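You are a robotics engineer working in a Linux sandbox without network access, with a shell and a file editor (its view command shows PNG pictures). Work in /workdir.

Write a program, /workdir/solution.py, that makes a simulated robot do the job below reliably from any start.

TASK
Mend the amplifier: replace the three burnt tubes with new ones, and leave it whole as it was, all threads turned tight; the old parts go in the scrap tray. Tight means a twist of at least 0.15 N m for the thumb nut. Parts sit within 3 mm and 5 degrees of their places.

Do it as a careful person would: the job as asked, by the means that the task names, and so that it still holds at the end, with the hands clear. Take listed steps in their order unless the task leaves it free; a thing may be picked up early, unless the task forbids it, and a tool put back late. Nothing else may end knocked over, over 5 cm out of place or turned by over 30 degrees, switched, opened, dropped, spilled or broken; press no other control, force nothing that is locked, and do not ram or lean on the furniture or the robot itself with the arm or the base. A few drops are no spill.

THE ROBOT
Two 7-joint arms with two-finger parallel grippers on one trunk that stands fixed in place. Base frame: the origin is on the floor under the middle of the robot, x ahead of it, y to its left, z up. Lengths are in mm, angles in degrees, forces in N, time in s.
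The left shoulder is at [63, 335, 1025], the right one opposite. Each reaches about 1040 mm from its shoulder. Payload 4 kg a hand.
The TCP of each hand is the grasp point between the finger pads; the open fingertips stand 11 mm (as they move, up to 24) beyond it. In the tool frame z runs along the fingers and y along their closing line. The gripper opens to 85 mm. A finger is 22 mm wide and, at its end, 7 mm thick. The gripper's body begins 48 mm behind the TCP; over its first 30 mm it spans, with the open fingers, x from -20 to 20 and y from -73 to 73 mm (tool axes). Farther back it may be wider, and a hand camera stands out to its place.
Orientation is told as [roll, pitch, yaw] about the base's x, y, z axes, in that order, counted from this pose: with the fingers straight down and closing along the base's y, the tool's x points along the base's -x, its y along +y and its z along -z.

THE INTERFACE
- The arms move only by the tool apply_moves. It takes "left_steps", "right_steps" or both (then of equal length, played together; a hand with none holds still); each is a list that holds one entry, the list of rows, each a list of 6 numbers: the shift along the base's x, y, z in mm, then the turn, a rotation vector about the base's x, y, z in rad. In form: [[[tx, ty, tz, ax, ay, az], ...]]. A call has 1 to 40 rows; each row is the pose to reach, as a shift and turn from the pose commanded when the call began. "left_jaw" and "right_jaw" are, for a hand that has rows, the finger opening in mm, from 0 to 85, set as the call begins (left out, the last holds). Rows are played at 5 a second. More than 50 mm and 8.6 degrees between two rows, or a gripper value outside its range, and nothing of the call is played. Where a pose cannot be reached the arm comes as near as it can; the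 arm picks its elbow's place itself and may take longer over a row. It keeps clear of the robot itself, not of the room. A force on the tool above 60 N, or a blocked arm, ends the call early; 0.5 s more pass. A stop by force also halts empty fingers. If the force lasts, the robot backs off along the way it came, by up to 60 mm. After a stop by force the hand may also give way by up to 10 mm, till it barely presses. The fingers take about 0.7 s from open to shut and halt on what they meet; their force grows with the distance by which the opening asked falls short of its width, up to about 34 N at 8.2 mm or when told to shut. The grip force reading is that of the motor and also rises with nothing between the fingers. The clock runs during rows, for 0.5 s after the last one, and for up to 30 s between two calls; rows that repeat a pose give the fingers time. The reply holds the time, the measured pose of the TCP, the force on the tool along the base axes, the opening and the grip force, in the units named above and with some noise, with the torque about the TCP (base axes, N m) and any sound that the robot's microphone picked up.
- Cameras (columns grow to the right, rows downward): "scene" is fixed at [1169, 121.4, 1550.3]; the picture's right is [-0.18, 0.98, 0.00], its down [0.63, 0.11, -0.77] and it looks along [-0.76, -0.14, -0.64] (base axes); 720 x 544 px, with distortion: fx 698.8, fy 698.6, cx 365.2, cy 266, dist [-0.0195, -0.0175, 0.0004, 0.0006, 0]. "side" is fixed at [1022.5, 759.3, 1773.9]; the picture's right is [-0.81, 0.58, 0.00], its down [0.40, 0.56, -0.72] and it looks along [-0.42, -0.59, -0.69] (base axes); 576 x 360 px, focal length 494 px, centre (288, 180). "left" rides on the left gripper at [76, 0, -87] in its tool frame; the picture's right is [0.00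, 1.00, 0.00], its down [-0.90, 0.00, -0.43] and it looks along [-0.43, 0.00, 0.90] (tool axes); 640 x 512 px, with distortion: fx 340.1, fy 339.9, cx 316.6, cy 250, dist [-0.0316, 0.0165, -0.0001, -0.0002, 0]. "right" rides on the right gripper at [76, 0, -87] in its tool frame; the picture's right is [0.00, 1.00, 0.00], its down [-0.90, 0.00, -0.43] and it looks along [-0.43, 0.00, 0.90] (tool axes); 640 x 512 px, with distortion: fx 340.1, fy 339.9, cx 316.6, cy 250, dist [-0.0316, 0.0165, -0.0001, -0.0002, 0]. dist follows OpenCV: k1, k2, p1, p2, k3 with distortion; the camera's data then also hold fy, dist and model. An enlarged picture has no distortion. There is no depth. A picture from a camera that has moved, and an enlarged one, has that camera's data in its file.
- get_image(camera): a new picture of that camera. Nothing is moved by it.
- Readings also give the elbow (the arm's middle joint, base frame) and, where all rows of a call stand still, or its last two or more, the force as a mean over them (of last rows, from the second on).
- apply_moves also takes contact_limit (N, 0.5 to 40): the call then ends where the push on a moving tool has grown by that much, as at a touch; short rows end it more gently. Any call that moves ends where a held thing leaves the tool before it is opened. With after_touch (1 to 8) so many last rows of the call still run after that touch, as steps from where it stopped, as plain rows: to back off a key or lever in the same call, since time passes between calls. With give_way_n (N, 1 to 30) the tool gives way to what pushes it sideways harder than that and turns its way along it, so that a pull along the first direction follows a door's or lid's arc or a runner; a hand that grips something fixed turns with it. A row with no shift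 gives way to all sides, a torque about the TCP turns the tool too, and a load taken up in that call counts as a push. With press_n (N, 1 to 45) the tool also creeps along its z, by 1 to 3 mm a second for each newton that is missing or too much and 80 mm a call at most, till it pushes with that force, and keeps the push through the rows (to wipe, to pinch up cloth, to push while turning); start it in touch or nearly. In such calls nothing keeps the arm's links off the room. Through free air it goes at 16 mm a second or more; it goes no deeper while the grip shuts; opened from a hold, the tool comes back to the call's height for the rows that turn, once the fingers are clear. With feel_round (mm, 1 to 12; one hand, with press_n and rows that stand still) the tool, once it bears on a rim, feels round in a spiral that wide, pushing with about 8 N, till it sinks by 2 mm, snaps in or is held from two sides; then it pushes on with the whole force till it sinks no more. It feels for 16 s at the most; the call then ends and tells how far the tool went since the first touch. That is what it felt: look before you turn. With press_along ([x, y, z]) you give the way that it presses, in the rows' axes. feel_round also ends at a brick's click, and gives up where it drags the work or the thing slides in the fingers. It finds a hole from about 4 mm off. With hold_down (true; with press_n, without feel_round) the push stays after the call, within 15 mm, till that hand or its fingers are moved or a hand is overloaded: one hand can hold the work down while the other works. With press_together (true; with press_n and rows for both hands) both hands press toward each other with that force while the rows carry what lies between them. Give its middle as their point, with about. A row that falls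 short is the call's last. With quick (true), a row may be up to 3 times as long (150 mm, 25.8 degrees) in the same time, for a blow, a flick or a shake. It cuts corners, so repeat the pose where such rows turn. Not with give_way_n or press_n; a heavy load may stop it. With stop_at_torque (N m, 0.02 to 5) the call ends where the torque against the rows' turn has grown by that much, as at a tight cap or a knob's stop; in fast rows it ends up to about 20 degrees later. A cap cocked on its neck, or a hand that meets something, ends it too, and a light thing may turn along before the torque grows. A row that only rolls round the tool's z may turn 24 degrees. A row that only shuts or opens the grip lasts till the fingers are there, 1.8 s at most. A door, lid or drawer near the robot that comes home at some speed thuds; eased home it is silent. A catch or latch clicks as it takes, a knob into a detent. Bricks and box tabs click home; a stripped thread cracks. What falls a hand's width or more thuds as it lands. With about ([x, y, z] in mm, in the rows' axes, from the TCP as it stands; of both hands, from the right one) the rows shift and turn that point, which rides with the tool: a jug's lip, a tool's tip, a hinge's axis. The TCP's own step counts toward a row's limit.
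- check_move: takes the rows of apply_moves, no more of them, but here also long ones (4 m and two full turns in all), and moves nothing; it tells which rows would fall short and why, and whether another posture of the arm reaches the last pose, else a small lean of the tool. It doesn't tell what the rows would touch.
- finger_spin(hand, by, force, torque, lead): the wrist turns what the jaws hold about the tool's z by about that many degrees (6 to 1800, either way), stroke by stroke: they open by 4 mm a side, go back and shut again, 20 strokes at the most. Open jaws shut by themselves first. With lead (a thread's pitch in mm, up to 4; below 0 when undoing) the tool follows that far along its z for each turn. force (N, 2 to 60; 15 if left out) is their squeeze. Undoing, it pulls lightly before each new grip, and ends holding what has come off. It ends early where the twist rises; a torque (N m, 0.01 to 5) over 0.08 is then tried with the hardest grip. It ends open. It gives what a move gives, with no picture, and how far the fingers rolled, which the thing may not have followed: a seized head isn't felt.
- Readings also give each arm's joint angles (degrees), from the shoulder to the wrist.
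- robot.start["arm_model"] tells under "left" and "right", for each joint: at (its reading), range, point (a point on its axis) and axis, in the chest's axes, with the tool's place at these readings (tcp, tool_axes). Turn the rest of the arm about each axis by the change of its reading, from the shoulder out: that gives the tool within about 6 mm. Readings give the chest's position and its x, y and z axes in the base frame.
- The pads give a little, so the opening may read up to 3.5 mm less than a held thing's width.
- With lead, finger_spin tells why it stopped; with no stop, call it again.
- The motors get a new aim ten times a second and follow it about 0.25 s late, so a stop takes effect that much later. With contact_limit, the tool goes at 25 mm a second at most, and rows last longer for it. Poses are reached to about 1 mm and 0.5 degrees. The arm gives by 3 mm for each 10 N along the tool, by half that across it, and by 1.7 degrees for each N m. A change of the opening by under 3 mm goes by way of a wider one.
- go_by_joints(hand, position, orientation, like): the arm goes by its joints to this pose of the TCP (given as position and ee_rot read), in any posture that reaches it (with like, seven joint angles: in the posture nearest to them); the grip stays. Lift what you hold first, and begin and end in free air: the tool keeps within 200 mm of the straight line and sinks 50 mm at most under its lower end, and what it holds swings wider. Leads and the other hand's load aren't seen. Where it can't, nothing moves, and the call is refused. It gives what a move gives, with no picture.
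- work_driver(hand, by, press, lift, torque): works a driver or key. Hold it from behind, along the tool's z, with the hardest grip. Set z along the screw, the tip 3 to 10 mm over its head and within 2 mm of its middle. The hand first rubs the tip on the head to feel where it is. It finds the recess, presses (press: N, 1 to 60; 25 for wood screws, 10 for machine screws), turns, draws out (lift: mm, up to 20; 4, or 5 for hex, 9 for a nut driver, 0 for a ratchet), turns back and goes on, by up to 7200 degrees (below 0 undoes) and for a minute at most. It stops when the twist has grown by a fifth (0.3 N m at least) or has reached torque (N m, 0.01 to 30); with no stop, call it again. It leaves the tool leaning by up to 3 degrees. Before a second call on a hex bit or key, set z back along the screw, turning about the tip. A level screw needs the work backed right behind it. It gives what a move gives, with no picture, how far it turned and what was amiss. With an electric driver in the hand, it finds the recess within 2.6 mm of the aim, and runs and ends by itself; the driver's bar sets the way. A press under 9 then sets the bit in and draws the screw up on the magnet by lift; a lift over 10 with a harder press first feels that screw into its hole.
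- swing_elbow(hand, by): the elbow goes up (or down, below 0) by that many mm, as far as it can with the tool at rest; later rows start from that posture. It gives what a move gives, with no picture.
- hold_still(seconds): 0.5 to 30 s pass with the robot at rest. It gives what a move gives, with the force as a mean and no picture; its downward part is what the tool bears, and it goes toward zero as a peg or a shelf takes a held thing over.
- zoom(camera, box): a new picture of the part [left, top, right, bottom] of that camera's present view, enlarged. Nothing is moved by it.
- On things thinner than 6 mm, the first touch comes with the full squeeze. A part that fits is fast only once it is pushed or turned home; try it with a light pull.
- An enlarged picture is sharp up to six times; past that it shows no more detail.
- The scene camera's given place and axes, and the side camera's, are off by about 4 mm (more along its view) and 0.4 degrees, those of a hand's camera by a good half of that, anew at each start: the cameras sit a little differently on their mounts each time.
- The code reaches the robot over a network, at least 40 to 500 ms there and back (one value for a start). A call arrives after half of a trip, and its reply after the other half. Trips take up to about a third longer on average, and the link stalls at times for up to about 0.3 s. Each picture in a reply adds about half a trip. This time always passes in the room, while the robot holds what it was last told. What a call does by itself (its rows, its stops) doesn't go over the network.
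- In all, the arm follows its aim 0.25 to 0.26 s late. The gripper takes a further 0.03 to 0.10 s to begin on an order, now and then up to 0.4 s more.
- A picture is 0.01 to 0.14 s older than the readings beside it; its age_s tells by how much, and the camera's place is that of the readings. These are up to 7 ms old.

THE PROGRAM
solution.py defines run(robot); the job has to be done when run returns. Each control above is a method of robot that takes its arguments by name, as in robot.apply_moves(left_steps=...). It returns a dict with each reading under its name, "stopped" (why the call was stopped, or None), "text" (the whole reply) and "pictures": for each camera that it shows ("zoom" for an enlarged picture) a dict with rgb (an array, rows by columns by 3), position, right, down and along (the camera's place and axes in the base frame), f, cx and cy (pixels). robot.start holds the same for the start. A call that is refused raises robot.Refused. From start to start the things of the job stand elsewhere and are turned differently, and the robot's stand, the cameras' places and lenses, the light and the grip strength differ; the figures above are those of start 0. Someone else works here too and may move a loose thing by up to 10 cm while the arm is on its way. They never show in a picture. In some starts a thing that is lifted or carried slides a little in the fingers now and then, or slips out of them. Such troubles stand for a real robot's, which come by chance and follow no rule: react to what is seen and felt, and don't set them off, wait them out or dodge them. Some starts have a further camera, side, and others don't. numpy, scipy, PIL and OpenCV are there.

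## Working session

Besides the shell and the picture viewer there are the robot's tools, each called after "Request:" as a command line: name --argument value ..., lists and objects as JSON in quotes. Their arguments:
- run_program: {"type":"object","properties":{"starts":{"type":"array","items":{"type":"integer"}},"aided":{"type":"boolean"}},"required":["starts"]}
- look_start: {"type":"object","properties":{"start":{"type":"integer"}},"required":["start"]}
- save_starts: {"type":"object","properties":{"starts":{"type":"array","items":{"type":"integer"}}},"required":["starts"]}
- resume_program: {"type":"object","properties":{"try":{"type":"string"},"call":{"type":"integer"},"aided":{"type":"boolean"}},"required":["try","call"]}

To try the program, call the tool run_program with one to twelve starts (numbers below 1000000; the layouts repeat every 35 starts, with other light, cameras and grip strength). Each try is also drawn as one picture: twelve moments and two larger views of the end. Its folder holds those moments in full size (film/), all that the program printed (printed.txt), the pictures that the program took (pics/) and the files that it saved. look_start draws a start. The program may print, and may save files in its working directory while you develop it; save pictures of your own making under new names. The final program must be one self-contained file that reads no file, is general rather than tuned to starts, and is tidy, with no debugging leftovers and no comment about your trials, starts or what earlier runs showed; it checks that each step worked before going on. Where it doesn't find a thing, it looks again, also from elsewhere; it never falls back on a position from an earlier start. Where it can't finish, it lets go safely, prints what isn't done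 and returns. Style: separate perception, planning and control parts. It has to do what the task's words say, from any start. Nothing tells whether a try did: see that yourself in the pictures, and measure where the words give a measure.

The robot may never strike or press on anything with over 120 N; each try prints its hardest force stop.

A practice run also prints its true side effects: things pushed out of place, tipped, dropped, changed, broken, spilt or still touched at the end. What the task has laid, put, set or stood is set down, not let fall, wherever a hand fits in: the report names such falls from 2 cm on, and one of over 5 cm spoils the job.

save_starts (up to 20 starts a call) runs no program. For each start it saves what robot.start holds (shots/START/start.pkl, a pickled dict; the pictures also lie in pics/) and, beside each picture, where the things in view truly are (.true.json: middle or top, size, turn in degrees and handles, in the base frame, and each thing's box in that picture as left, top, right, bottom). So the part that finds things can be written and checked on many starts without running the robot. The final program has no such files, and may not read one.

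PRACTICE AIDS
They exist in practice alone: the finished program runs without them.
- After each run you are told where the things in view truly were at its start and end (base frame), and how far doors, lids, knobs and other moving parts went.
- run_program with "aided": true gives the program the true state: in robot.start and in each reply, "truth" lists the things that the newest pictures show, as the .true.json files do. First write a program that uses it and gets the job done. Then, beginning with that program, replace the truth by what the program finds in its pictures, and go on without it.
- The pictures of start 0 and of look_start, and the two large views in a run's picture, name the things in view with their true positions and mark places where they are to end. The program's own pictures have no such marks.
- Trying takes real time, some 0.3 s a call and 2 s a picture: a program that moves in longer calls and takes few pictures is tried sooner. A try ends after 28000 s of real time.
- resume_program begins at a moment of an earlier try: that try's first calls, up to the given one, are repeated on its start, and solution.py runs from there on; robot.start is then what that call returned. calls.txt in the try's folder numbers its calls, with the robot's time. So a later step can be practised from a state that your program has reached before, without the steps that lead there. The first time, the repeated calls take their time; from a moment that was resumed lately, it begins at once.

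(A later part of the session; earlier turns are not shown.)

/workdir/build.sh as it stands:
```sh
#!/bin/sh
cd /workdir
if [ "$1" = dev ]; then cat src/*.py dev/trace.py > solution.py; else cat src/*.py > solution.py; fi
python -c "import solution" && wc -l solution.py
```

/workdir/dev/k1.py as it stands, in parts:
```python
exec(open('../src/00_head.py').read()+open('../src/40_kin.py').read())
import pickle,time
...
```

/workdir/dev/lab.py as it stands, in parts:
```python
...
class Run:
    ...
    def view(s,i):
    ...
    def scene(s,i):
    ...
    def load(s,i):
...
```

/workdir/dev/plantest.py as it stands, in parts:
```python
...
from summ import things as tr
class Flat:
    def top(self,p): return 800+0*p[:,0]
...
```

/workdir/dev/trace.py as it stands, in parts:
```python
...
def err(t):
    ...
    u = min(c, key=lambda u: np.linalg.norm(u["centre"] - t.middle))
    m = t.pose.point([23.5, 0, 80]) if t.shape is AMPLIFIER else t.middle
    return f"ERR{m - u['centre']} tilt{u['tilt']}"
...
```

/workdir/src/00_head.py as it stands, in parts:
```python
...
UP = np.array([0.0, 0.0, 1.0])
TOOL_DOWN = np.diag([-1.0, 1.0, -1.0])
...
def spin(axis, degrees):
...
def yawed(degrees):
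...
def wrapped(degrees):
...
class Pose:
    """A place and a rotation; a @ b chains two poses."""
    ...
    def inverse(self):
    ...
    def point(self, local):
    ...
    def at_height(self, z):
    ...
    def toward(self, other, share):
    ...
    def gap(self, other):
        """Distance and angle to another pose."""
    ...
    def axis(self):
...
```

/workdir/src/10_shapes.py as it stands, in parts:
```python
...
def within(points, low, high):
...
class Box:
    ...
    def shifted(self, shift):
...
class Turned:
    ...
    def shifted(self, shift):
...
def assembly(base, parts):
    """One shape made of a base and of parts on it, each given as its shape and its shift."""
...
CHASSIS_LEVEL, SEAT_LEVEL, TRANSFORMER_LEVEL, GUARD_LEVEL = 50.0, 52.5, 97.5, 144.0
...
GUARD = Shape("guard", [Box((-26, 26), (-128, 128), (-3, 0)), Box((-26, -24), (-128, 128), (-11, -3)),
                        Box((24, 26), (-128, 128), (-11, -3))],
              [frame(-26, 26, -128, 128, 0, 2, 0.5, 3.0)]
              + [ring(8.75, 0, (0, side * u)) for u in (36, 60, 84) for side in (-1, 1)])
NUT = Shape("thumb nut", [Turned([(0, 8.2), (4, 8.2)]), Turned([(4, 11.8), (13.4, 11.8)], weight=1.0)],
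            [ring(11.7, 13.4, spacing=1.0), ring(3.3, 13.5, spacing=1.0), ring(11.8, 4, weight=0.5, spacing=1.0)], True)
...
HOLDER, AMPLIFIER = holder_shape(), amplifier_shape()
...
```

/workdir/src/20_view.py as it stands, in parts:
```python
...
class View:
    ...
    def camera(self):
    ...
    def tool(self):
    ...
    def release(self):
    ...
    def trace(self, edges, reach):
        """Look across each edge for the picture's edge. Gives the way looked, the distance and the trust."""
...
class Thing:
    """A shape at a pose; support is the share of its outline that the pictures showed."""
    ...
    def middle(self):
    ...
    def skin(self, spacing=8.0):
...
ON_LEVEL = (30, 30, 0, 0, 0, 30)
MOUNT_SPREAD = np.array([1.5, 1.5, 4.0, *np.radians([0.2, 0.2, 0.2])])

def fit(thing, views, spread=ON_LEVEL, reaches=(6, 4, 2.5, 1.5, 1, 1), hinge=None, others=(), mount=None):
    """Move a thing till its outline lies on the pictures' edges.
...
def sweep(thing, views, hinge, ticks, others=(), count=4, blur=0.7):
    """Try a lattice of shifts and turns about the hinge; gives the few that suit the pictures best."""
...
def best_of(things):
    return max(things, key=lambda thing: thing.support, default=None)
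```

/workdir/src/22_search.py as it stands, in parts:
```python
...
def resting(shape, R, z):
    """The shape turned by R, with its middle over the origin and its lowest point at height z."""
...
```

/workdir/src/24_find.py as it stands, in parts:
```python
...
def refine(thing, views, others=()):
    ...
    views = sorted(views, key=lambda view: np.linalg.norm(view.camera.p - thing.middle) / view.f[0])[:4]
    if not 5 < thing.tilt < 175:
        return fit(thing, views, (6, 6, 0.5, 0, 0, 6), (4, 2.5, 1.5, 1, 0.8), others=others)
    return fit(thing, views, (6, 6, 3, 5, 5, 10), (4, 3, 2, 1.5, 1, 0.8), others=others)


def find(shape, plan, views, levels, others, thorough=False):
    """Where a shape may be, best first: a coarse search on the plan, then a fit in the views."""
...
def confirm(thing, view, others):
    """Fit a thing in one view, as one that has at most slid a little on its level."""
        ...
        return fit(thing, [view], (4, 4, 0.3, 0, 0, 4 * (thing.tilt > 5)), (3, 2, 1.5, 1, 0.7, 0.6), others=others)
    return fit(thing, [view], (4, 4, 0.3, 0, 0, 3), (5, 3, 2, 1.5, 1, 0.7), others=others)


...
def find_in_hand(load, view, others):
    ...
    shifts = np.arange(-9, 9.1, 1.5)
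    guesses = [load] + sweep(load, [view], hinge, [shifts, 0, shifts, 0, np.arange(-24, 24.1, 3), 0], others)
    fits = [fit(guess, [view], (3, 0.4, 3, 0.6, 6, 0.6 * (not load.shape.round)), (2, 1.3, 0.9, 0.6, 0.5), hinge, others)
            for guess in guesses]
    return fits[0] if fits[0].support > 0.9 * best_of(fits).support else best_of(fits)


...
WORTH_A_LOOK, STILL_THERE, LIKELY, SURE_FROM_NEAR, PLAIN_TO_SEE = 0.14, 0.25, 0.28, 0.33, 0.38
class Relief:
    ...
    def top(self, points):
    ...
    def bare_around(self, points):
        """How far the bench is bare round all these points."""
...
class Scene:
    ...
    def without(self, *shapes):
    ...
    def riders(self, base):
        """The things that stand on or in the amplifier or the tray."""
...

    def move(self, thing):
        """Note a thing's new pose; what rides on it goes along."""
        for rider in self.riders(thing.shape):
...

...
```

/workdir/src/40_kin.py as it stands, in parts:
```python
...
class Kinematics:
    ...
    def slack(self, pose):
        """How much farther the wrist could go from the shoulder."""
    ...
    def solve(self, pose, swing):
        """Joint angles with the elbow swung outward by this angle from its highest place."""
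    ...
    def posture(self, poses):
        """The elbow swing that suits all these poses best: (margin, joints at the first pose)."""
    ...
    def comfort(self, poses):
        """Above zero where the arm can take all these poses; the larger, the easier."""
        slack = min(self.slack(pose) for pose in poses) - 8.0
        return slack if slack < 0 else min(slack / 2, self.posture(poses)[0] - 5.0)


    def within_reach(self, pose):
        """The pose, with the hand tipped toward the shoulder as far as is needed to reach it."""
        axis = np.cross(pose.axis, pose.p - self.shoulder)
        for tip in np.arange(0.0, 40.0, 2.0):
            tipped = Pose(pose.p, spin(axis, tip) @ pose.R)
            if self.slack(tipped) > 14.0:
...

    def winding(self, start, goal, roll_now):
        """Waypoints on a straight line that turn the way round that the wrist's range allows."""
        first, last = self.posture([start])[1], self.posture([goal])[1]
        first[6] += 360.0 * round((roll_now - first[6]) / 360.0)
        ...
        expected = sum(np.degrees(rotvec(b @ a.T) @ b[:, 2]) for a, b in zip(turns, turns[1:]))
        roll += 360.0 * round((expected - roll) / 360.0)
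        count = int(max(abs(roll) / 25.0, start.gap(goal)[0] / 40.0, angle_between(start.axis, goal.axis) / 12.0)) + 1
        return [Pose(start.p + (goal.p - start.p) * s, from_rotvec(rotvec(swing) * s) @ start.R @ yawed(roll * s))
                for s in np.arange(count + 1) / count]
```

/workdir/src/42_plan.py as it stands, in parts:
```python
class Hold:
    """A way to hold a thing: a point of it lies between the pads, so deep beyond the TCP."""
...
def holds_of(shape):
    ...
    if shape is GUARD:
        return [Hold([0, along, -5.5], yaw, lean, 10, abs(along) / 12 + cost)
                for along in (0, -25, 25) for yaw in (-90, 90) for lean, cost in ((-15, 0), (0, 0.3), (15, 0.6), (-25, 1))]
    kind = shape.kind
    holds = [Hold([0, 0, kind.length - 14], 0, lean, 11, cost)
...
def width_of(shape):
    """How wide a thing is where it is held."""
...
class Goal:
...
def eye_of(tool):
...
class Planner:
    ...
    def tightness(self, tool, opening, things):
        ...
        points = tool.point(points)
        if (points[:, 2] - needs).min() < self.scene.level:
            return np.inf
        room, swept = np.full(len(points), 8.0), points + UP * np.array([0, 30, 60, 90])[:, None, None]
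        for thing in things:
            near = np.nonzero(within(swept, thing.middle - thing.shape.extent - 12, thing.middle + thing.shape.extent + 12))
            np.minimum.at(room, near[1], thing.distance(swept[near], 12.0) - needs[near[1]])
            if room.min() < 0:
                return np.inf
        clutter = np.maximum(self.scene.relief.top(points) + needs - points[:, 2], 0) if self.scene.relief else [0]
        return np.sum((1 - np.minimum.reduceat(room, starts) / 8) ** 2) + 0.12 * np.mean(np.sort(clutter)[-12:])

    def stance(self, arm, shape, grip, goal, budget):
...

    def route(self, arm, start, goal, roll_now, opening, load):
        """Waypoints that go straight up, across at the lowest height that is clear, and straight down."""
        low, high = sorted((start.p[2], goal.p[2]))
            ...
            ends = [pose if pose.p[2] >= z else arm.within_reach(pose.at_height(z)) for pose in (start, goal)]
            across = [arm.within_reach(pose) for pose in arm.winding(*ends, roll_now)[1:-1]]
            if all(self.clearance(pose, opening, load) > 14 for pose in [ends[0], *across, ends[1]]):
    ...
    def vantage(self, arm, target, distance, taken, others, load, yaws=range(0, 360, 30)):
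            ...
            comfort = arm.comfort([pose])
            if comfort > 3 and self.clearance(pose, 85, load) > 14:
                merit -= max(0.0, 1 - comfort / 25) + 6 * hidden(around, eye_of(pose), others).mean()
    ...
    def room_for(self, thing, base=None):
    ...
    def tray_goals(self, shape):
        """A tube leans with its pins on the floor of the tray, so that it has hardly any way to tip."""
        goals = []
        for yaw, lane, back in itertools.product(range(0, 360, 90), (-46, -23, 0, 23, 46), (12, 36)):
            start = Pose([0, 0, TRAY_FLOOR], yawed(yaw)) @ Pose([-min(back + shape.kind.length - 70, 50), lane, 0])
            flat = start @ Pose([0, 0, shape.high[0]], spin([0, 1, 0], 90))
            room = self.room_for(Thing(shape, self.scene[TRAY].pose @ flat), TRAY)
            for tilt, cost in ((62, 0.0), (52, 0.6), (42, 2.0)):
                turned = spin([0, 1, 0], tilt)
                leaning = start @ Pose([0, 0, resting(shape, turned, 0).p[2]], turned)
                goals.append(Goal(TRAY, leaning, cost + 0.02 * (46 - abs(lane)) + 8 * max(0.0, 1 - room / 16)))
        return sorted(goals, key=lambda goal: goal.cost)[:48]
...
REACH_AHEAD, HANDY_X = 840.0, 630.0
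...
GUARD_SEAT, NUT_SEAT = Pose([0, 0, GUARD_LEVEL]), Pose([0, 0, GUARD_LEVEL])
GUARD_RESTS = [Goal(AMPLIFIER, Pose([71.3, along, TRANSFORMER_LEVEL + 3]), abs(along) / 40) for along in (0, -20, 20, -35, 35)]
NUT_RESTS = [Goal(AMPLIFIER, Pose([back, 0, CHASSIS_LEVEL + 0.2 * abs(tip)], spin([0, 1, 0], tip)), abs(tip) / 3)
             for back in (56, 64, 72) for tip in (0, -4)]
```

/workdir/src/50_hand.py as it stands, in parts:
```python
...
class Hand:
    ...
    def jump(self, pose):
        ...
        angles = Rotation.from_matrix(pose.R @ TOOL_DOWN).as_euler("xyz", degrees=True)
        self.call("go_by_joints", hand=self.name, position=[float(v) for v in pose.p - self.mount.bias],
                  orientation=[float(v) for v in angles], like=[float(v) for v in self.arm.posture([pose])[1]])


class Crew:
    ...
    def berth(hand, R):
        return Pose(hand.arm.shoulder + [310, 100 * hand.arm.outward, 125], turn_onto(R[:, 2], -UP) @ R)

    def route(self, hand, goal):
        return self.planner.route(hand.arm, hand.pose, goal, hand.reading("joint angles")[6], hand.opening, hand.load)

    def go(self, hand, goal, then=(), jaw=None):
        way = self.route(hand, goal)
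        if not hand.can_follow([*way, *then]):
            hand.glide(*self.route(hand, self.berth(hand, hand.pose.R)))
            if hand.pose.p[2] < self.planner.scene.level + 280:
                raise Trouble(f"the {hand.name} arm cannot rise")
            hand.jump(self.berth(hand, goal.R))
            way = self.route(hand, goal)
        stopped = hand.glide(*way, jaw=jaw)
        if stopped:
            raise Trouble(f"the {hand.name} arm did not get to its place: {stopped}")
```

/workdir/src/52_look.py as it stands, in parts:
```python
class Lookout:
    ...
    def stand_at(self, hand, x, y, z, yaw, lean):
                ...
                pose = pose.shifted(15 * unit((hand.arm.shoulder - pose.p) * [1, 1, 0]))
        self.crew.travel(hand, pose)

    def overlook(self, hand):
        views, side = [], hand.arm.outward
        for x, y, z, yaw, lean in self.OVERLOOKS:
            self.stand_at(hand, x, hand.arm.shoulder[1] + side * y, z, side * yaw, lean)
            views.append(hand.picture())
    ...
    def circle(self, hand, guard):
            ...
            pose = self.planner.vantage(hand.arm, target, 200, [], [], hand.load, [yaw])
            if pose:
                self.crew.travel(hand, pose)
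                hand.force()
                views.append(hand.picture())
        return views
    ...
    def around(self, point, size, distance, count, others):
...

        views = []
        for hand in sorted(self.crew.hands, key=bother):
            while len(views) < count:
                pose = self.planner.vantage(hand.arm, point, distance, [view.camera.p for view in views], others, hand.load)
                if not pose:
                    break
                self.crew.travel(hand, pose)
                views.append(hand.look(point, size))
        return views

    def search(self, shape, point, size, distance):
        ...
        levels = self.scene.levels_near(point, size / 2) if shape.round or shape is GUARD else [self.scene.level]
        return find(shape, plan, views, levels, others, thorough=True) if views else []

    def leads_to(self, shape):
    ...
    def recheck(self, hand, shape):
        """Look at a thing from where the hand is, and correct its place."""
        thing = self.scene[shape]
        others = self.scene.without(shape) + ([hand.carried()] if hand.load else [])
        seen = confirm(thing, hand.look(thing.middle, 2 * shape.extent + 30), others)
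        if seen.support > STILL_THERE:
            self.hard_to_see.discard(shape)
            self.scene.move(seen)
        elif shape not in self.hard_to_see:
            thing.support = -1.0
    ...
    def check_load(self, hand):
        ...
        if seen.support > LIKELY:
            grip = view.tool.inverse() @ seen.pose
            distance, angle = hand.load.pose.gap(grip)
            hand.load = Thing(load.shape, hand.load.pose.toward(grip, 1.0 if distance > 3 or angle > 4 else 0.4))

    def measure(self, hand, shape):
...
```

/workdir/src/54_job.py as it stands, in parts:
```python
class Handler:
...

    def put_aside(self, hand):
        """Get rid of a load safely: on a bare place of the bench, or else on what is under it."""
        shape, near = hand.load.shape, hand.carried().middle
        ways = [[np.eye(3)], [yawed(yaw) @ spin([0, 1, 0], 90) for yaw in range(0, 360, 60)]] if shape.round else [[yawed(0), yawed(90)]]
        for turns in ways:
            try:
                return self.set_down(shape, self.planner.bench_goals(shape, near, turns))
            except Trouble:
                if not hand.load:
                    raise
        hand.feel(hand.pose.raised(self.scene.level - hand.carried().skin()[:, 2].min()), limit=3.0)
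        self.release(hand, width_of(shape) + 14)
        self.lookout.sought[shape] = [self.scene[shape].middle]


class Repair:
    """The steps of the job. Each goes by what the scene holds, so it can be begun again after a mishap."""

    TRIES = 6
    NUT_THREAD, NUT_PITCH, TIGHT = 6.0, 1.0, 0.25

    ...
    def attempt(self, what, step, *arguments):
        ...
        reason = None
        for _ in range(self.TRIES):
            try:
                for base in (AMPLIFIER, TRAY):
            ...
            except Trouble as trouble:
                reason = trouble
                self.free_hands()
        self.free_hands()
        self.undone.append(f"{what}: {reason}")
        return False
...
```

```bash
cd /workdir; python - <<'E'
def sub(p,*pairs):
    s=open(p).read()
    for a,b in pairs:
        assert s.count(a)==1,(p,a,s.count(a))
        s=s.replace(a,b)
    open(p,'w').write(s)
sub('src/20_view.py',
('MOUNT_SPREAD = np.array([1.5, 1.5, 4.0,','MOUNT_SPREAD = np.array([1.5, 1.5, 5.0,'),
('''    return max(things, key=lambda thing: thing.support, default=None)
''','''    return max(things, key=lambda thing: thing.support, default=None)


def unless_beaten(first, rivals):
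    """The first fit stands unless another one is clearly better."""
    best = best_of([first, *rivals])
    return first if first.support > 0.88 * best.support else best
'''))
sub('src/24_find.py',
('''    if not 5 < thing.tilt < 175:
        return fit(thing, views, (6, 6, 0.5, 0, 0, 6), (4, 2.5, 1.5, 1, 0.8), others=others)
    return fit(thing, views, (6, 6, 3, 5, 5, 10), (4, 3, 2, 1.5, 1, 0.8), others=others)
''','''    if 5 < thing.tilt < 175:
        return fit(thing, views, (6, 6, 3, 5, 5, 10), (4, 3, 2, 1.5, 1, 0.8), others=others)
    level = fit(thing, views, (6, 6, 0.5, 0, 0, 6), (4, 2.5, 1.5, 1, 0.8), others=others)
    if thing.shape is not GUARD:
        return level
    hinge = Pose(level.middle, level.pose.R)
    guesses = sweep(level, views, hinge, [(-4, 0, 4), 0, np.arange(-12, 13, 3), (-4, 0, 4), np.arange(-32, 33, 8), 0], others, 3, 1.5)
    return unless_beaten(level, [fit(guess, views, (6, 6, 6, 6, 6, 4), (4, 3, 2, 1.5, 1, 0.8), others=others) for guess in guesses])
'''),
('''    return fit(thing, [view], (4, 4, 0.3, 0, 0, 3), (5, 3, 2, 1.5, 1, 0.7), others=others)
''','''    return unless_beaten(fit(thing, [view], (0.8, 0.8, 0.3, 0, 0, 0.2), (2, 1.5, 1, 0.7), others=others),
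                         [fit(thing, [view], (4, 4, 0.3, 0, 0, 3), (5, 3, 2, 1.5, 1, 0.7), others=others)])
'''),
('''    guesses = [load] + sweep(load, [view], hinge, [shifts, 0, shifts, 0, np.arange(-24, 24.1, 3), 0], others)
    fits = [fit(guess, [view], (3, 0.4, 3, 0.6, 6, 0.6 * (not load.shape.round)), (2, 1.3, 0.9, 0.6, 0.5), hinge, others)
            for guess in guesses]
    return fits[0] if fits[0].support > 0.9 * best_of(fits).support else best_of(fits)
''','''    guesses = [load] + sweep(load, [view], hinge, [shifts, 0, shifts, 0, np.arange(-24, 24.1, 3), 0], others)
    twist, reaches = 0.4 * (not load.shape.round), (2, 1.3, 0.9, 0.6, 0.5)
    return unless_beaten(fit(load, [view], (0.6, 0.4, 0.4, 0.3, 0.5, twist), reaches, hinge, others),
                         [fit(guess, [view], (3, 0.4, 3, 0.6, 6, twist), reaches, hinge, others) for guess in guesses])
'''),
('''    def move(self, thing):
''','''    def looks_of(self, shape):
        """The shape by which a thing is known again, and the parts that go into it: those seated on the amplifier."""
        if shape is not AMPLIFIER:
            return shape, []
        poses = {rider.shape: self[shape].pose.inverse() @ rider.pose for rider in self.riders(shape)}
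        parts = {part: tuple(np.round(pose.p, 1)) for part, pose in poses.items() if np.hypot(pose.p[0], 50 * pose.axis[0]) < 0.5}
        return assembly(shape, tuple(parts.items())), list(parts)

    def move(self, thing):
'''))
sub('src/40_kin.py',
('''        slack = min(self.slack(pose) for pose in poses) - 8.0
        return slack if slack < 0 else min(slack / 2, self.posture(poses)[0] - 5.0)


''','''        slack = min(self.slack(pose) for pose in poses) - 8.0
        return slack if slack < 0 else min(slack / 2, self.posture(poses)[0] - 5.0, self.roll_margin(poses[0]) - 3.0)

    def roll_margin(self, pose):
        """Degrees that are left to the last joint, wherever the arm chooses to put its elbow."""
        first, second = (self.solve(pose, swing)[6] for swing in (0.0, 45.0))
        return self.limits[6, 1] - max(abs(first), abs(first + wrapped(second - first)))

'''),
('''    def winding(self, start, goal, roll_now):
        """Waypoints on a straight line that turn the way round that the wrist's range allows."""
''','''    def winding(self, start, goal, roll_now, other_way=False):
        """Waypoints on a straight line that turn the way round that the wrist's range should allow, or the other way."""
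'''),
('''        roll += 360.0 * round((expected - roll) / 360.0)
''','''        roll += 360.0 * round((expected - roll) / 360.0)
        roll -= 360.0 * np.sign(roll) * other_way
'''))
sub('src/42_plan.py',
('''        return [Hold([0, along, -5.5], yaw, lean, 10, abs(along) / 12 + cost)
                for along in (0, -25, 25) for yaw in (-90, 90) for lean, cost in ((-15, 0), (0, 0.3), (15, 0.6), (-25, 1))]
''','''        return [Hold([0, along, -5.5], yaw, lean, depth, abs(along) / 12 + cost) for along in (0, -25, 25) for yaw in (-90, 90)
                for lean, depth, cost in ((-15, 10, 0), (0, 10, 0.3), (15, 10, 0.6), (-25, 10, 1), (0, 17.5, 4))]
'''),
('''        if (points[:, 2] - needs).min() < self.scene.level:
            return np.inf
        room, swept = np.full(len(points), 8.0), points + UP * np.array([0, 30, 60, 90])[:, None, None]
        for thing in things:
            near = np.nonzero(within(swept, thing.middle - thing.shape.extent - 12, thing.middle + thing.shape.extent + 12))
            np.minimum.at(room, near[1], thing.distance(swept[near], 12.0) - needs[near[1]])
            if room.min() < 0:
                return np.inf
        clutter = np.maximum(self.scene.relief.top(points) + needs - points[:, 2], 0) if self.scene.relief else [0]
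        return np.sum((1 - np.minimum.reduceat(room, starts) / 8) ** 2) + 0.12 * np.mean(np.sort(clutter)[-12:])
''','''        lack = max(0.0, self.scene.level - (points[:, 2] - needs).min())
        room, swept = np.full(len(points), 8.0), points + UP * np.array([0, 30, 60, 90])[:, None, None]
        for thing in things:
            near = np.nonzero(within(swept, thing.middle - thing.shape.extent - 12, thing.middle + thing.shape.extent + 12))
            np.minimum.at(room, near[1], thing.distance(swept[near], 12.0) - needs[near[1]])
            lack = max(lack, -room.min())
            if lack > 2.0:
                return np.inf
        clutter = np.maximum(self.scene.relief.top(points) + needs - points[:, 2], 0)
        return np.sum((1 - np.minimum.reduceat(room, starts) / 8) ** 2) + 6 * lack + 0.12 * np.mean(np.sort(clutter)[-12:])
'''),
('''    def route(self, arm, start, goal, roll_now, opening, load):
''','''    def route(self, arm, start, goal, opening, load, *winding):
'''),
('arm.winding(*ends, roll_now)','arm.winding(*ends, *winding)'),
('if comfort > 3 and self.clearance','if comfort > 6 and self.clearance'),
('''        goals = []
        for dx, dy, R in itertools.product(range(-160, 161, 40), range(-240, 241, 40), turns):
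            thing = Thing(shape, resting(shape, R, self.scene.level).shifted([near[0] + dx, near[1] + dy, 0]))
            bare = self.scene.relief.bare_around(thing.skin(12.0))
            room = min(bare, self.room_for(thing)) if bare > 12 else 0.0
            if room > 12:
                goals.append(Goal(None, thing.pose, np.hypot(dx, dy) / 150 + 4 * (1 - room / 40) + abs(thing.middle[0] - HANDY_X) / 80))
        return sorted(goals, key=lambda goal: goal.cost)[:12]
''','''        goals, relief = [], self.scene.relief
        spots = relief.points[::15, ::15][relief.free[::15, ::15] > 20] * [1, 1, 0]
        for rest, spot in itertools.product([resting(shape, R, self.scene.level) for R in turns], spots):
            thing = Thing(shape, rest.shifted(spot))
            bare = relief.bare_around(thing.skin(12.0))
            room = min(bare, self.room_for(thing)) if bare > 12 else 0.0
            if room > 12:
                cost = np.linalg.norm((spot - near)[:2]) / 150 + 4 * (1 - room / 40) + abs(spot[0] - HANDY_X) / 80
                goals.append(Goal(None, thing.pose, cost))
        return sorted(goals, key=lambda goal: goal.cost)[:12]

    def places_aside(self, shape, near):
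        """Lists of goals at which a thing can be left for a while, the best list first."""
        if not shape.kind:
            yield NUT_RESTS if shape is NUT else GUARD_RESTS
        yield self.bench_goals(shape, near, [np.eye(3)] if shape.round else [yawed(0), yawed(90)])
        if shape.kind:
            yield self.bench_goals(shape, near, [yawed(yaw) @ spin([0, 1, 0], 90) for yaw in range(0, 360, 60)])
'''),
('''GUARD_RESTS = [Goal(AMPLIFIER, Pose([71.3, along, TRANSFORMER_LEVEL + 3]), abs(along) / 40) for along in (0, -20, 20, -35, 35)]
''','''# The guard waits on the transformers, a little askew so that one of its flanges stands on each.
GUARD_RESTS = [Goal(AMPLIFIER, Pose([72, 0, TRANSFORMER_LEVEL + 11], yawed(turn)), cost) for turn, cost in ((-7.5, 0), (7.5, 3))]
'''))
sub('src/50_hand.py',
('''        self.call("go_by_joints", hand=self.name, position=[float(v) for v in pose.p - self.mount.bias],
                  orientation=[float(v) for v in angles], like=[float(v) for v in self.arm.posture([pose])[1]])
''','''        goal = dict(hand=self.name, position=[float(v) for v in pose.p - self.mount.bias], orientation=[float(v) for v in angles])
        try:
            self.call("go_by_joints", **goal, like=[float(v) for v in self.arm.posture([pose])[1]])
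        except Trouble:
            self.call("go_by_joints", **goal)
'''),
('[310, 100 * hand.arm.outward, 125]','[400, 230 * hand.arm.outward, 80]'),
('''    def route(self, hand, goal):
        return self.planner.route(hand.arm, hand.pose, goal, hand.reading("joint angles")[6], hand.opening, hand.load)

    def go(self, hand, goal, then=(), jaw=None):
        way = self.route(hand, goal)
        if not hand.can_follow([*way, *then]):
            hand.glide(*self.route(hand, self.berth(hand, hand.pose.R)))
            if hand.pose.p[2] < self.planner.scene.level + 280:
                raise Trouble(f"the {hand.name} arm cannot rise")
            hand.jump(self.berth(hand, goal.R))
            way = self.route(hand, goal)
        stopped = hand.glide(*way, jaw=jaw)
''','''    def route(self, hand, goal, other_way=False):
        return self.planner.route(hand.arm, hand.pose, goal, hand.opening, hand.load, hand.reading("joint angles")[6], other_way)

    def open_route(self, hand, goal, then):
        """A route that the arm can follow from its present posture, or None."""
        ways = (self.route(hand, goal, other_way) for other_way in (False, True))
        return next((way for way in ways if hand.can_follow([*way, *then])), None)

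    def go(self, hand, goal, then=(), jaw=None):
        way = self.open_route(hand, goal, then)
        if not way:
            hand.glide(*self.route(hand, self.berth(hand, hand.pose.R)))
            if hand.pose.p[2] < self.planner.scene.level + 260:
                raise Trouble(f"the {hand.name} arm cannot rise")
            hand.jump(self.berth(hand, goal.R))
            way = self.open_route(hand, goal, then)
        stopped = hand.glide(*way, jaw=jaw) if way else "there is no way for it"
'''))
sub('src/52_look.py',
('''        views = []
        for hand in sorted(self.crew.hands, key=bother):
            while len(views) < count:
                pose = self.planner.vantage(hand.arm, point, distance, [view.camera.p for view in views], others, hand.load)
                if not pose:
                    break
                self.crew.travel(hand, pose)
                views.append(hand.look(point, size))
        return views
''','''        views, eyes = [], []
        for hand in sorted(self.crew.hands, key=bother):
            for _ in range(count + 2):
                pose = len(views) < count and self.planner.vantage(hand.arm, point, distance, eyes, others, hand.load)
                if pose:
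                    eyes.append(eye_of(pose))
                    if self.reaches(hand, pose):
                        views.append(hand.look(point, size))
        return views

    def reaches(self, hand, pose):
        """Go to a viewpoint; gives whether the arm got there."""
        try:
            self.crew.travel(hand, pose)
        except Astray:
            raise
        except Trouble:
            return False
        return True
'''),
('''        self.crew.travel(hand, pose)

    def overlook(self, hand):
        views, side = [], hand.arm.outward
        for x, y, z, yaw, lean in self.OVERLOOKS:
''','''        self.reaches(hand, pose)

    def overlook(self, hand):
        views, side = [], hand.arm.outward
        for x, y, z, yaw, lean in self.OVERLOOKS:
'''),
('''            if pose:
                self.crew.travel(hand, pose)
                hand.force()
''','''            if pose and self.reaches(hand, pose):
                hand.force()
'''),
('''        return find(shape, plan, views, levels, others, thorough=True) if views else []
''','''        found = find(self.scene.looks_of(shape)[0], plan, views, levels, others, thorough=True) if views else []
        return [Thing(shape, thing.pose, thing.support) for thing in found]
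'''),
('''        thing = self.scene[shape]
        others = self.scene.without(shape) + ([hand.carried()] if hand.load else [])
        seen = confirm(thing, hand.look(thing.middle, 2 * shape.extent + 30), others)
        if seen.support > STILL_THERE:
            self.hard_to_see.discard(shape)
            self.scene.move(seen)
''','''        thing, (looks, parts) = self.scene[shape], self.scene.looks_of(shape)
        others = self.scene.without(shape, *parts) + ([hand.carried()] if hand.load else [])
        seen = confirm(Thing(looks, thing.pose), hand.look(thing.middle, 2 * shape.extent + 30), others)
        if seen.support > STILL_THERE:
            self.hard_to_see.discard(shape)
            self.scene.move(Thing(shape, seen.pose, seen.support))
'''),
('''            grip = view.tool.inverse() @ seen.pose
            distance, angle = hand.load.pose.gap(grip)
            hand.load = Thing(load.shape, hand.load.pose.toward(grip, 1.0 if distance > 3 or angle > 4 else 0.4))
''','''            hand.load = Thing(load.shape, view.tool.inverse() @ seen.pose)
'''))
s=open('src/54_job.py').read()
a=s.index('    def put_aside'); b=s.index('class Repair')
s=s[:a]+'''    def put_aside(self, hand):
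        """Get rid of a load safely; at worst it is lowered onto the bare bench just as it is held."""
        shape, spots = hand.load.shape, []
        for goals in self.planner.places_aside(shape, hand.carried().middle):
            spots += [goal.pose for goal in goals if not goal.base]
            try:
                return self.set_down(shape, goals)
            except Astray:
                raise
            except Trouble:
                continue
        if spots:
            self.crew.travel(hand, hand.arm.within_reach(Pose(spots[0].at_height(self.scene.level + 170).p, TOOL_DOWN)))
        if not spots or not hand.feel(hand.pose.at_height(self.scene.level), limit=3.0):
            raise Trouble(f"there is no safe place for the {shape.name}")
        self.release(hand, width_of(shape) + 14)
        self.lookout.sought[shape] = [self.scene[shape].middle]


'''+s[b:]
open('src/54_job.py','w').write(s)
sub('src/54_job.py',
('''        for _ in range(self.TRIES):
''','''        for count in range(self.TRIES):
'''),
('''                reason = trouble
                self.free_hands()
''','''                reason = trouble
                if count % 2:
                    self.free_hands()
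'''))
sub('dev/trace.py',('''m = t.pose.point([23.5, 0, 80]) if t.shape is AMPLIFIER else t.middle''','''m = t.pose.point([23.5, 0, 80]) if t.shape.name == "amplifier" else t.middle'''))
E
./build.sh dev; sed -i 's/class Flat:/class Flat:\n    points=np.stack(np.meshgrid(np.arange(400,900,2.),np.arange(-440,620,2.),[800.],indexing="ij"),-1)[:,:,0]; free=np.full(points.shape[:2],40.)/' dev/plantest.py; timeout 500 python dev/plantest.py "[0,19,34]"
```

```text
2180 solution.py
0: [thunut R h0 2.2/4.4 5s] [gua L h25 0.2/0.4 1s] [burrec L h12 0.3/1.1 4s] [burpow R h12 0.4/1.3 4s] [burpre R h12 0.9/1.6 4s] [newrec L h12 0.0/0.2 1s] [newpow L h12 0.0/0.2 1s] [newpre L h78 0.0/3.7 1s] [gua L h25 0.4/0.2 0s] [thunut R h0 4.4/2.2 2s]
19: [thunut R h0 3.8/6.4 2s] [gua R h15 0.1/1.0 0s] [burrec R h12 0.7/1.8 3s] [burpow R h12 1.3/1.4 4s] [burpre R h12 1.1/2.7 4s] [newrec L h12 0.1/0.7 0s] [newpow L h12 0.0/0.6 1s] [newpre L h20 0.1/2.9 1s] [gua R h15 1.0/0.1 0s] [thunut R h0 6.4/3.8 1s]
34: [thunut R h0 3.3/5.2 5s] [gua R h15 0.1/0.7 1s] [burrec L h12 0.3/1.1 3s] [burpow L h12 0.3/1.3 3s] [burpre L h12 0.5/3.5 10s] [newpre L h12 0.0/0.3 0s] [new recti NONE] [new recti NONE] [newrec L h90 0.2/2.2 1s] [newrec R h36 1.6/0.9 3s] [new power NONE] [new power NONE] [newpow L h105 0.0/2.4 1s] [newpow L h55 0.5/11.9 4s] [gua R h15 0.7/0.1 0s] [thunut R h0 5.2/3.3 2s]
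```

Request:
run_program --starts '[1,0,19,34,2,6,13,33]' --aided true

```text
start 1: the program ran to its end; ended at 1222 s after 462 calls; force stops 0; side effects: none; picture: runs/017_start1/film.png
truly, at the start (base frame, mm): headphone amplifier middle [588.0, -15.0, 880.0], turned -90.0 degrees; tube guard middle [564.0, -14.0, 938.0], turned -90.0 degrees; tube middle [681.0, 365.0, 839.0], turned 74.0 degrees; tube middle [634.0, 171.0, 851.0], turned -58.0 degrees; tube middle [509.0, 277.0, 826.0], turned -104.0 degrees; tube middle [564.0, -96.0, 879.0], turned -90.0 degrees; thumb nut middle [564.0, -14.0, 951.0], turned -90.0 degrees; burnt tube middle [565.0, 68.0, 892.0], turned -90.0 degrees; burnt tube middle [565.0, 22.0, 890.0], turned -90.0 degrees; burnt tube middle [564.0, -54.0, 879.0], turned -90.0 degrees; tamp scrap top [581.0, -261.0, 804.0], turned -97.0 degrees; tube holder middle [592.0, 241.0, 813.0], turned -83.0 degrees; scrap tray middle [581.0, -261.0, 815.0], turned -97.0 degrees; rechargeable battery middle [746.0, 118.0, 811.0], turned -89.0 degrees; rechargeable battery middle [746.0, 184.0, 811.0], turned -90.0 degrees
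truly, at the end (base frame, mm): headphone amplifier middle [588.0, -15.0, 880.0], turned -90.0 degrees; tube guard middle [564.0, -15.0, 938.0], turned -90.0 degrees; tube middle [565.0, 67.0, 892.0], turned -121.0 degrees; tube middle [564.0, 21.0, 890.0], turned -28.0 degrees; tube middle [564.0, -55.0, 879.0], turned 90.0 degrees; tube middle [564.0, -97.0, 879.0], turned -90.0 degrees; thumb nut middle [564.0, -15.0, 951.0], turned -153.0 degrees; burnt tube middle [629.0, -287.0, 820.0], turned -6.0 degrees; burnt tube middle [562.0, -220.0, 819.0], turned 82.0 degrees; burnt tube middle [523.0, -285.0, 814.0], turned -6.0 degrees; tamp scrap top [581.0, -261.0, 804.0], turned -97.0 degrees; scrap tray middle [581.0, -261.0, 815.0], turned -97.0 degrees; sponge middle [770.0, 680.0, 816.0], turned 180.0 degrees
truly, parts that move: test rig power switch turns from 0 (shut) to 24 (open) degrees: -0 at the start, -0 to -0 on the way, -0 at the end; test rig test button slides from 0 (shut) to 3 (open) mm: -0 at the start, -0 to -0 on the way, -0 at the end; test rig stop button slides from 0 (shut) to 3 (open) mm: -0 at the start, -0 to -0 on the way, -0 at the end; battery tester test button slides from 0 (shut) to 3 (open) mm: -0 at the start, -0 to -0 on the way, -0 at the end; tester cradle contact spring slides from 0 (shut) to 2 (open) mm: -0 at the start, -0 to -0 on the way, -0 at the end
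The amplifier is mended.

start 0: the program ran to its end; ended at 1210 s after 463 calls; force stops 0; side effects: none; picture: runs/017_start0/film.png
truly, at the start (base frame, mm): headphone amplifier middle [625.0, -8.0, 880.0], turned -85.0 degrees; tube guard middle [601.0, -10.0, 938.0], turned -85.0 degrees; tube middle [604.0, 236.0, 839.0], turned -160.0 degrees; tube middle [565.0, 304.0, 837.0], turned -54.0 degrees; tube middle [614.0, 301.0, 811.0], turned -102.0 degrees; tube middle [608.0, -91.0, 879.0], turned -85.0 degrees; thumb nut middle [601.0, -10.0, 951.0], turned -85.0 degrees; burnt tube middle [594.0, 72.0, 892.0], turned -85.0 degrees; burnt tube middle [598.0, 26.0, 890.0], turned -85.0 degrees; burnt tube middle [605.0, -50.0, 879.0], turned -85.0 degrees; tamp scrap top [625.0, -281.0, 804.0], turned -82.0 degrees; scrap tray middle [625.0, -281.0, 815.0], turned -82.0 degrees
truly, at the end (base frame, mm): headphone amplifier middle [622.0, -7.0, 880.0], turned -86.0 degrees; tube guard middle [598.0, -9.0, 938.0], turned -86.0 degrees; tube middle [593.0, 73.0, 892.0], turned 53.0 degrees; tube middle [596.0, 27.0, 890.0], turned 160.0 degrees; tube middle [601.0, -48.0, 879.0], turned 111.0 degrees; tube middle [604.0, -90.0, 879.0], turned -86.0 degrees; thumb nut middle [598.0, -8.0, 951.0], turned -111.0 degrees; burnt tube middle [684.0, -298.0, 820.0], turned -1.0 degrees; burnt tube middle [599.0, -237.0, 819.0], turned 93.0 degrees; burnt tube middle [607.0, -315.0, 815.0], turned -172.0 degrees; tamp scrap top [625.0, -280.0, 804.0], turned -82.0 degrees; scrap tray middle [625.0, -280.0, 815.0], turned -82.0 degrees
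truly, parts that move: battery tester test button slides from 0 (shut) to 3 (open) mm: -0 at the start, -0 to -0 on the way, -0 at the end; tester cradle contact spring slides from 0 (shut) to 2 (open) mm: -0 at the start, -0 to -0 on the way, -0 at the end
The amplifier is mended.

start 19: the program ran to its end; ended at 439 s after 127 calls; force stops 0; side effects: none; picture: runs/017_start19/film.png
truly, at the start (base frame, mm): headphone amplifier middle [675.0, -55.0, 880.0], turned -97.0 degrees; tube guard middle [651.0, -52.0, 938.0], turned -97.0 degrees; tube middle [648.0, 346.0, 839.0], turned 129.0 degrees; tube middle [659.0, 153.0, 851.0], turned -21.0 degrees; tube middle [794.0, 206.0, 826.0], turned 73.0 degrees; tube middle [641.0, -134.0, 879.0], turned -97.0 degrees; thumb nut middle [651.0, -52.0, 951.0], turned -97.0 degrees; burnt tube middle [660.0, 29.0, 892.0], turned -97.0 degrees; burnt tube middle [655.0, -17.0, 890.0], turned -97.0 degrees; burnt tube middle [646.0, -92.0, 879.0], turned -97.0 degrees; tamp scrap top [714.0, -330.0, 804.0], turned -86.0 degrees
truly, at the end (base frame, mm): headphone amplifier middle [675.0, -55.0, 880.0], turned -97.0 degrees; tube guard middle [651.0, -52.0, 938.0], turned -97.0 degrees; tube middle [648.0, 346.0, 839.0], turned 129.0 degrees; tube middle [659.0, 153.0, 851.0], turned -21.0 degrees; tube middle [794.0, 206.0, 826.0], turned 73.0 degrees; tube middle [641.0, -134.0, 879.0], turned -97.0 degrees; thumb nut middle [583.0, 48.0, 807.0], turned -92.0 degrees; burnt tube middle [660.0, 29.0, 892.0], turned -97.0 degrees; burnt tube middle [655.0, -17.0, 890.0], turned -97.0 degrees; burnt tube middle [646.0, -92.0, 879.0], turned -97.0 degrees; tamp scrap top [714.0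, -330.0, 804.0], turned -86.0 degrees
truly, parts that move: battery tester test button slides from 0 (shut) to 3 (open) mm: -0 at the start, -0 to -0 on the way, -0 at the end; tester cradle contact spring slides from 0 (shut) to 2 (open) mm: -0 at the start, -0 to -0 on the way, -0 at the end
Not done:
take off the thumb nut: no way was found to take hold of the thumb nut

start 34: the program ran to its end; ended at 1105 s after 441 calls; force stops 0; side effects: none; picture: runs/017_start34/film.png
truly, at the start (base frame, mm): headphone amplifier middle [644.0, -10.0, 880.0], turned -99.0 degrees; tube guard middle [621.0, -6.0, 938.0], turned -99.0 degrees; tube middle [698.0, 197.0, 816.0], turned 87.0 degrees; tube middle [730.0, 268.0, 814.0], turned -120.0 degrees; tube middle [679.0, 392.0, 826.0], turned 77.0 degrees; tube middle [608.0, -87.0, 879.0], turned -99.0 degrees; thumb nut middle [621.0, -6.0, 951.0], turned -99.0 degrees; burnt tube middle [633.0, 75.0, 892.0], turned -99.0 degrees; burnt tube middle [626.0, 30.0, 890.0], turned -99.0 degrees; burnt tube middle [615.0, -46.0, 879.0], turned -99.0 degrees; tamp scrap top [614.0, -272.0, 804.0], turned -95.0 degrees; tube holder middle [628.0, 267.0, 813.0], turned -107.0 degrees; scrap tray middle [614.0, -272.0, 815.0], turned -95.0 degrees; rechargeable battery middle [785.0, 126.0, 811.0], turned -88.0 degrees; rechargeable battery middle [783.0, 192.0, 811.0], turned -89.0 degrees
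truly, at the end (base frame, mm): headphone amplifier middle [644.0, -10.0, 880.0], turned -99.0 degrees; tube guard middle [620.0, -6.0, 938.0], turned -99.0 degrees; tube middle [633.0, 75.0, 892.0], turned -125.0 degrees; tube middle [626.0, 29.0, 890.0], turned -69.0 degrees; tube middle [615.0, -46.0, 879.0], turned 83.0 degrees; tube middle [608.0, -87.0, 879.0], turned -99.0 degrees; thumb nut middle [683.0, -15.0, 858.0], turned 80.0 degrees; burnt tube middle [597.0, -223.0, 820.0], turned 86.0 degrees; burnt tube middle [554.0, -294.0, 818.0], turned 164.0 degrees; burnt tube middle [624.0, -309.0, 815.0], turned 175.0 degrees; tamp scrap top [614.0, -272.0, 804.0], turned -95.0 degrees; scrap tray middle [614.0, -272.0, 815.0], turned -95.0 degrees; tube holder middle [628.0, 267.0, 813.0], turned -107.0 degrees
truly, parts that move: battery tester test button slides from 0 (shut) to 3 (open) mm: -0 at the start, -0 to -0 on the way, -0 at the end; tester cradle contact spring slides from 0 (shut) to 2 (open) mm: -0 at the start, -0 to -0 on the way, -0 at the end; test rig power switch turns from 0 (shut) to 24 (open) degrees: -0 at the start, -0 to -0 on the way, -0 at the end
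Not done:
screw the thumb nut tight: no way was found to take hold of the thumb nut

start 2: the program ran to its end; ended at 908 s after 394 calls; force stops 0; side effects: none; picture: runs/017_start2/film.png
truly, at the start (base frame, mm): headphone amplifier middle [654.0, -25.0, 880.0], turned -96.0 degrees; tube guard middle [630.0, -23.0, 938.0], turned -96.0 degrees; tube middle [643.0, 326.0, 839.0], turned -60.0 degrees; tube middle [792.0, 302.0, 837.0], turned -72.0 degrees; tube middle [627.0, 199.0, 826.0], turned 155.0 degrees; tube middle [621.0, -104.0, 879.0], turned -96.0 degrees; thumb nut middle [630.0, -23.0, 951.0], turned -96.0 degrees; burnt tube middle [639.0, 59.0, 892.0], turned -96.0 degrees; burnt tube middle [634.0, 13.0, 890.0], turned -96.0 degrees; burnt tube middle [625.0, -62.0, 879.0], turned -96.0 degrees; tamp scrap top [686.0, -321.0, 804.0], turned -94.0 degrees
truly, at the end (base frame, mm): headphone amplifier middle [654.0, -25.0, 880.0], turned -96.0 degrees; tube guard middle [629.0, -23.0, 938.0], turned -96.0 degrees; tube middle [639.0, 59.0, 892.0], turned 144.0 degrees; tube middle [634.0, 13.0, 890.0], turned -168.0 degrees; tube middle [625.0, -62.0, 879.0], turned 178.0 degrees; tube middle [621.0, -104.0, 879.0], turned -96.0 degrees; thumb nut middle [684.0, -28.0, 858.0], turned 82.0 degrees; burnt tube middle [660.0, -385.0, 819.0], turned -90.0 degrees; burnt tube middle [667.0, -306.0, 819.0], turned 94.0 degrees; burnt tube middle [674.0, -249.0, 814.0], turned -95.0 degrees; tamp scrap top [686.0, -321.0, 804.0], turned -94.0 degrees; scrap tray middle [686.0, -321.0, 815.0], turned -94.0 degrees
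truly, parts that move: battery tester test button slides from 0 (shut) to 3 (open) mm: -0 at the start, -0 to -0 on the way, -0 at the end; tester cradle contact spring slides from 0 (shut) to 2 (open) mm: -0 at the start, -0 to -0 on the way, -0 at the end
Not done:
screw the thumb nut tight: no way was found to take hold of the thumb nut

start 6: the program ran to its end; ended at 1381 s after 452 calls; force stops 0; side effects: none; picture: runs/017_start6/film.png
truly, at the start (base frame, mm): headphone amplifier middle [574.0, -107.0, 880.0], turned -78.0 degrees; tube guard middle [550.0, -112.0, 938.0], turned -78.0 degrees; tube middle [536.0, 139.0, 839.0], turned -117.0 degrees; tube middle [676.0, 238.0, 837.0], turned 62.0 degrees; tube middle [524.0, 167.0, 810.0], turned -94.0 degrees; tube middle [567.0, -192.0, 879.0], turned -78.0 degrees; thumb nut middle [550.0, -112.0, 951.0], turned -78.0 degrees; burnt tube middle [534.0, -32.0, 892.0], turned -78.0 degrees; burnt tube middle [543.0, -77.0, 890.0], turned -78.0 degrees; burnt tube middle [559.0, -151.0, 879.0], turned -78.0 degrees; tamp scrap top [589.0, -365.0, 804.0], turned -97.0 degrees; tube holder middle [605.0, 165.0, 813.0], turned -90.0 degrees; scrap tray middle [589.0, -365.0, 815.0], turned -97.0 degrees; rechargeable battery middle [746.0, 18.0, 811.0], turned -89.0 degrees; rechargeable battery middle [745.0, 84.0, 811.0], turned -90.0 degrees
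truly, at the end (base frame, mm): headphone amplifier middle [574.0, -107.0, 880.0], turned -78.0 degrees; tube guard middle [551.0, -113.0, 938.0], turned -78.0 degrees; tube middle [534.0, -32.0, 892.0], turned -45.0 degrees; tube middle [543.0, -77.0, 890.0], turned 28.0 degrees; tube middle [559.0, -151.0, 879.0], turned 14.0 degrees; tube middle [567.0, -192.0, 879.0], turned -78.0 degrees; thumb nut middle [550.0, -112.0, 951.0], turned 72.0 degrees; burnt tube middle [627.0, -391.0, 820.0], turned -173.0 degrees; burnt tube middle [531.0, -385.0, 819.0], turned -9.0 degrees; burnt tube middle [559.0, -323.0, 815.0], turned -97.0 degrees; tamp scrap top [589.0, -365.0, 804.0], turned -97.0 degrees; scrap tray middle [589.0, -365.0, 815.0], turned -97.0 degrees; sponge middle [770.0, 580.0, 816.0], turned -180.0 degrees
truly, parts that move: test rig test button slides from 0 (shut) to 3 (open) mm: -0 at the start, -0 to -0 on the way, -0 at the end; test rig stop button slides from 0 (shut) to 3 (open) mm: -0 at the start, -0 to -0 on the way, -0 at the end; test rig power switch turns from 0 (shut) to 24 (open) degrees: -0 at the start, -0 to -0 on the way, -0 at the end; battery tester test button slides from 0 (shut) to 3 (open) mm: -0 at the start, -0 to -0 on the way, -0 at the end; tester cradle contact spring slides from 0 (shut) to 2 (open) mm: -0 at the start, -0 to -0 on the way, -0 at the end
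The amplifier is mended.

start 13: the program ran to its end; ended at 1273 s after 508 calls; force stops 1, the hardest at 60 N; side effects: none; picture: runs/017_start13/film.png
truly, at the start (base frame, mm): headphone amplifier middle [618.0, -51.0, 880.0], turned -86.0 degrees; tube guard middle [594.0, -53.0, 938.0], turned -86.0 degrees; tube middle [733.0, 183.0, 839.0], turned 11.0 degrees; tube middle [759.0, 80.0, 837.0], turned -173.0 degrees; tube middle [672.0, 345.0, 810.0], turned -31.0 degrees; tube middle [600.0, -135.0, 879.0], turned -86.0 degrees; thumb nut middle [594.0, -53.0, 951.0], turned -86.0 degrees; burnt tube middle [588.0, 29.0, 892.0], turned -86.0 degrees; burnt tube middle [591.0, -17.0, 890.0], turned -86.0 degrees; burnt tube middle [597.0, -93.0, 879.0], turned -86.0 degrees; tamp scrap top [656.0, -319.0, 804.0], turned -87.0 degrees; tube holder middle [613.0, 238.0, 813.0], turned -120.0 degrees; scrap tray middle [656.0, -319.0, 815.0], turned -87.0 degrees
truly, at the end (base frame, mm): headphone amplifier middle [617.0, -51.0, 880.0], turned -86.0 degrees; tube guard middle [593.0, -54.0, 938.0], turned -86.0 degrees; tube middle [587.0, 29.0, 892.0], turned 60.0 degrees; tube middle [591.0, -17.0, 890.0], turned 71.0 degrees; tube middle [596.0, -93.0, 879.0], turned -10.0 degrees; tube middle [599.0, -135.0, 879.0], turned -86.0 degrees; thumb nut middle [593.0, -53.0, 951.0], turned 48.0 degrees; burnt tube middle [635.0, -369.0, 820.0], turned -92.0 degrees; burnt tube middle [712.0, -313.0, 819.0], turned -176.0 degrees; burnt tube middle [640.0, -272.0, 815.0], turned 96.0 degrees; tamp scrap top [656.0, -319.0, 804.0], turned -87.0 degrees; scrap tray middle [656.0, -319.0, 815.0], turned -87.0 degrees
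truly, parts that move: test rig test button slides from 0 (shut) to 3 (open) mm: -0 at the start, -0 to -0 on the way, -0 at the end; battery tester test button slides from 0 (shut) to 3 (open) mm: -0 at the start, -0 to -0 on the way, -0 at the end; tester cradle contact spring slides from 0 (shut) to 2 (open) mm: -0 at the start, -0 to -0 on the way, -0 at the end; test rig power switch turns from 0 (shut) to 24 (open) degrees: -0 at the start, -0 to -0 on the way, -0 at the end
The amplifier is mended.

start 33: the program ran to its end; ended at 998 s after 538 calls; force stops 0; side effects: none; picture: runs/017_start33/film.png
truly, at the start (base frame, mm): headphone amplifier middle [676.0, -48.0, 880.0], turned -69.0 degrees; tube guard middle [654.0, -57.0, 938.0], turned -69.0 degrees; tube middle [686.0, 282.0, 853.0], turned 137.0 degrees; tube middle [799.0, 195.0, 837.0], turned -76.0 degrees; tube middle [630.0, 236.0, 826.0], turned 128.0 degrees; tube middle [684.0, -133.0, 879.0], turned -69.0 degrees; thumb nut middle [654.0, -57.0, 951.0], turned -69.0 degrees; burnt tube middle [624.0, 20.0, 892.0], turned -69.0 degrees; burnt tube middle [641.0, -23.0, 890.0], turned -69.0 degrees; burnt tube middle [668.0, -94.0, 879.0], turned -69.0 degrees; tamp scrap top [671.0, -335.0, 804.0], turned -97.0 degrees; scrap tray middle [671.0, -335.0, 815.0], turned -97.0 degrees
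truly, at the end (base frame, mm): headphone amplifier middle [676.0, -48.0, 880.0], turned -69.0 degrees; tube guard middle [654.0, -57.0, 938.0], turned -69.0 degrees; tube middle [686.0, 282.0, 853.0], turned 137.0 degrees; tube middle [799.0, 195.0, 837.0], turned -76.0 degrees; tube middle [630.0, 236.0, 826.0], turned 128.0 degrees; tube middle [684.0, -133.0, 879.0], turned -69.0 degrees; thumb nut middle [654.0, -57.0, 951.0], turned -69.0 degrees; burnt tube middle [624.0, 20.0, 892.0], turned -69.0 degrees; burnt tube middle [641.0, -23.0, 890.0], turned -69.0 degrees; burnt tube middle [668.0, -94.0, 879.0], turned -69.0 degrees; tamp scrap top [671.0, -335.0, 804.0], turned -97.0 degrees; scrap tray middle [671.0, -335.0, 815.0], turned -97.0 degrees
truly, parts that move: battery tester test button slides from 0 (shut) to 3 (open) mm: -0 at the start, -0 to -0 on the way, -0 at the end; tester cradle contact spring slides from 0 (shut) to 2 (open) mm: -0 at the start, -0 to -0 on the way, -0 at the end; test rig test button slides from 0 (shut) to 3 (open) mm: -0 at the start, -0 to -0 on the way, -0 at the end; test rig stop button slides from 0 (shut) to 3 (open) mm: -0 at the start, -0 to -0 on the way, -0 at the end; soldering station power switch turns from 0 (shut) to 24 (open) degrees: -0 at the start, -0 to -0 on the way, -0 at the end; soldering station heat knob turns from 0 (shut) to 120 (open) degrees: 60 at the start, 60 to 60 on the way, 60 at the end
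Not done:
take off the thumb nut: the thumb nut was not found
```

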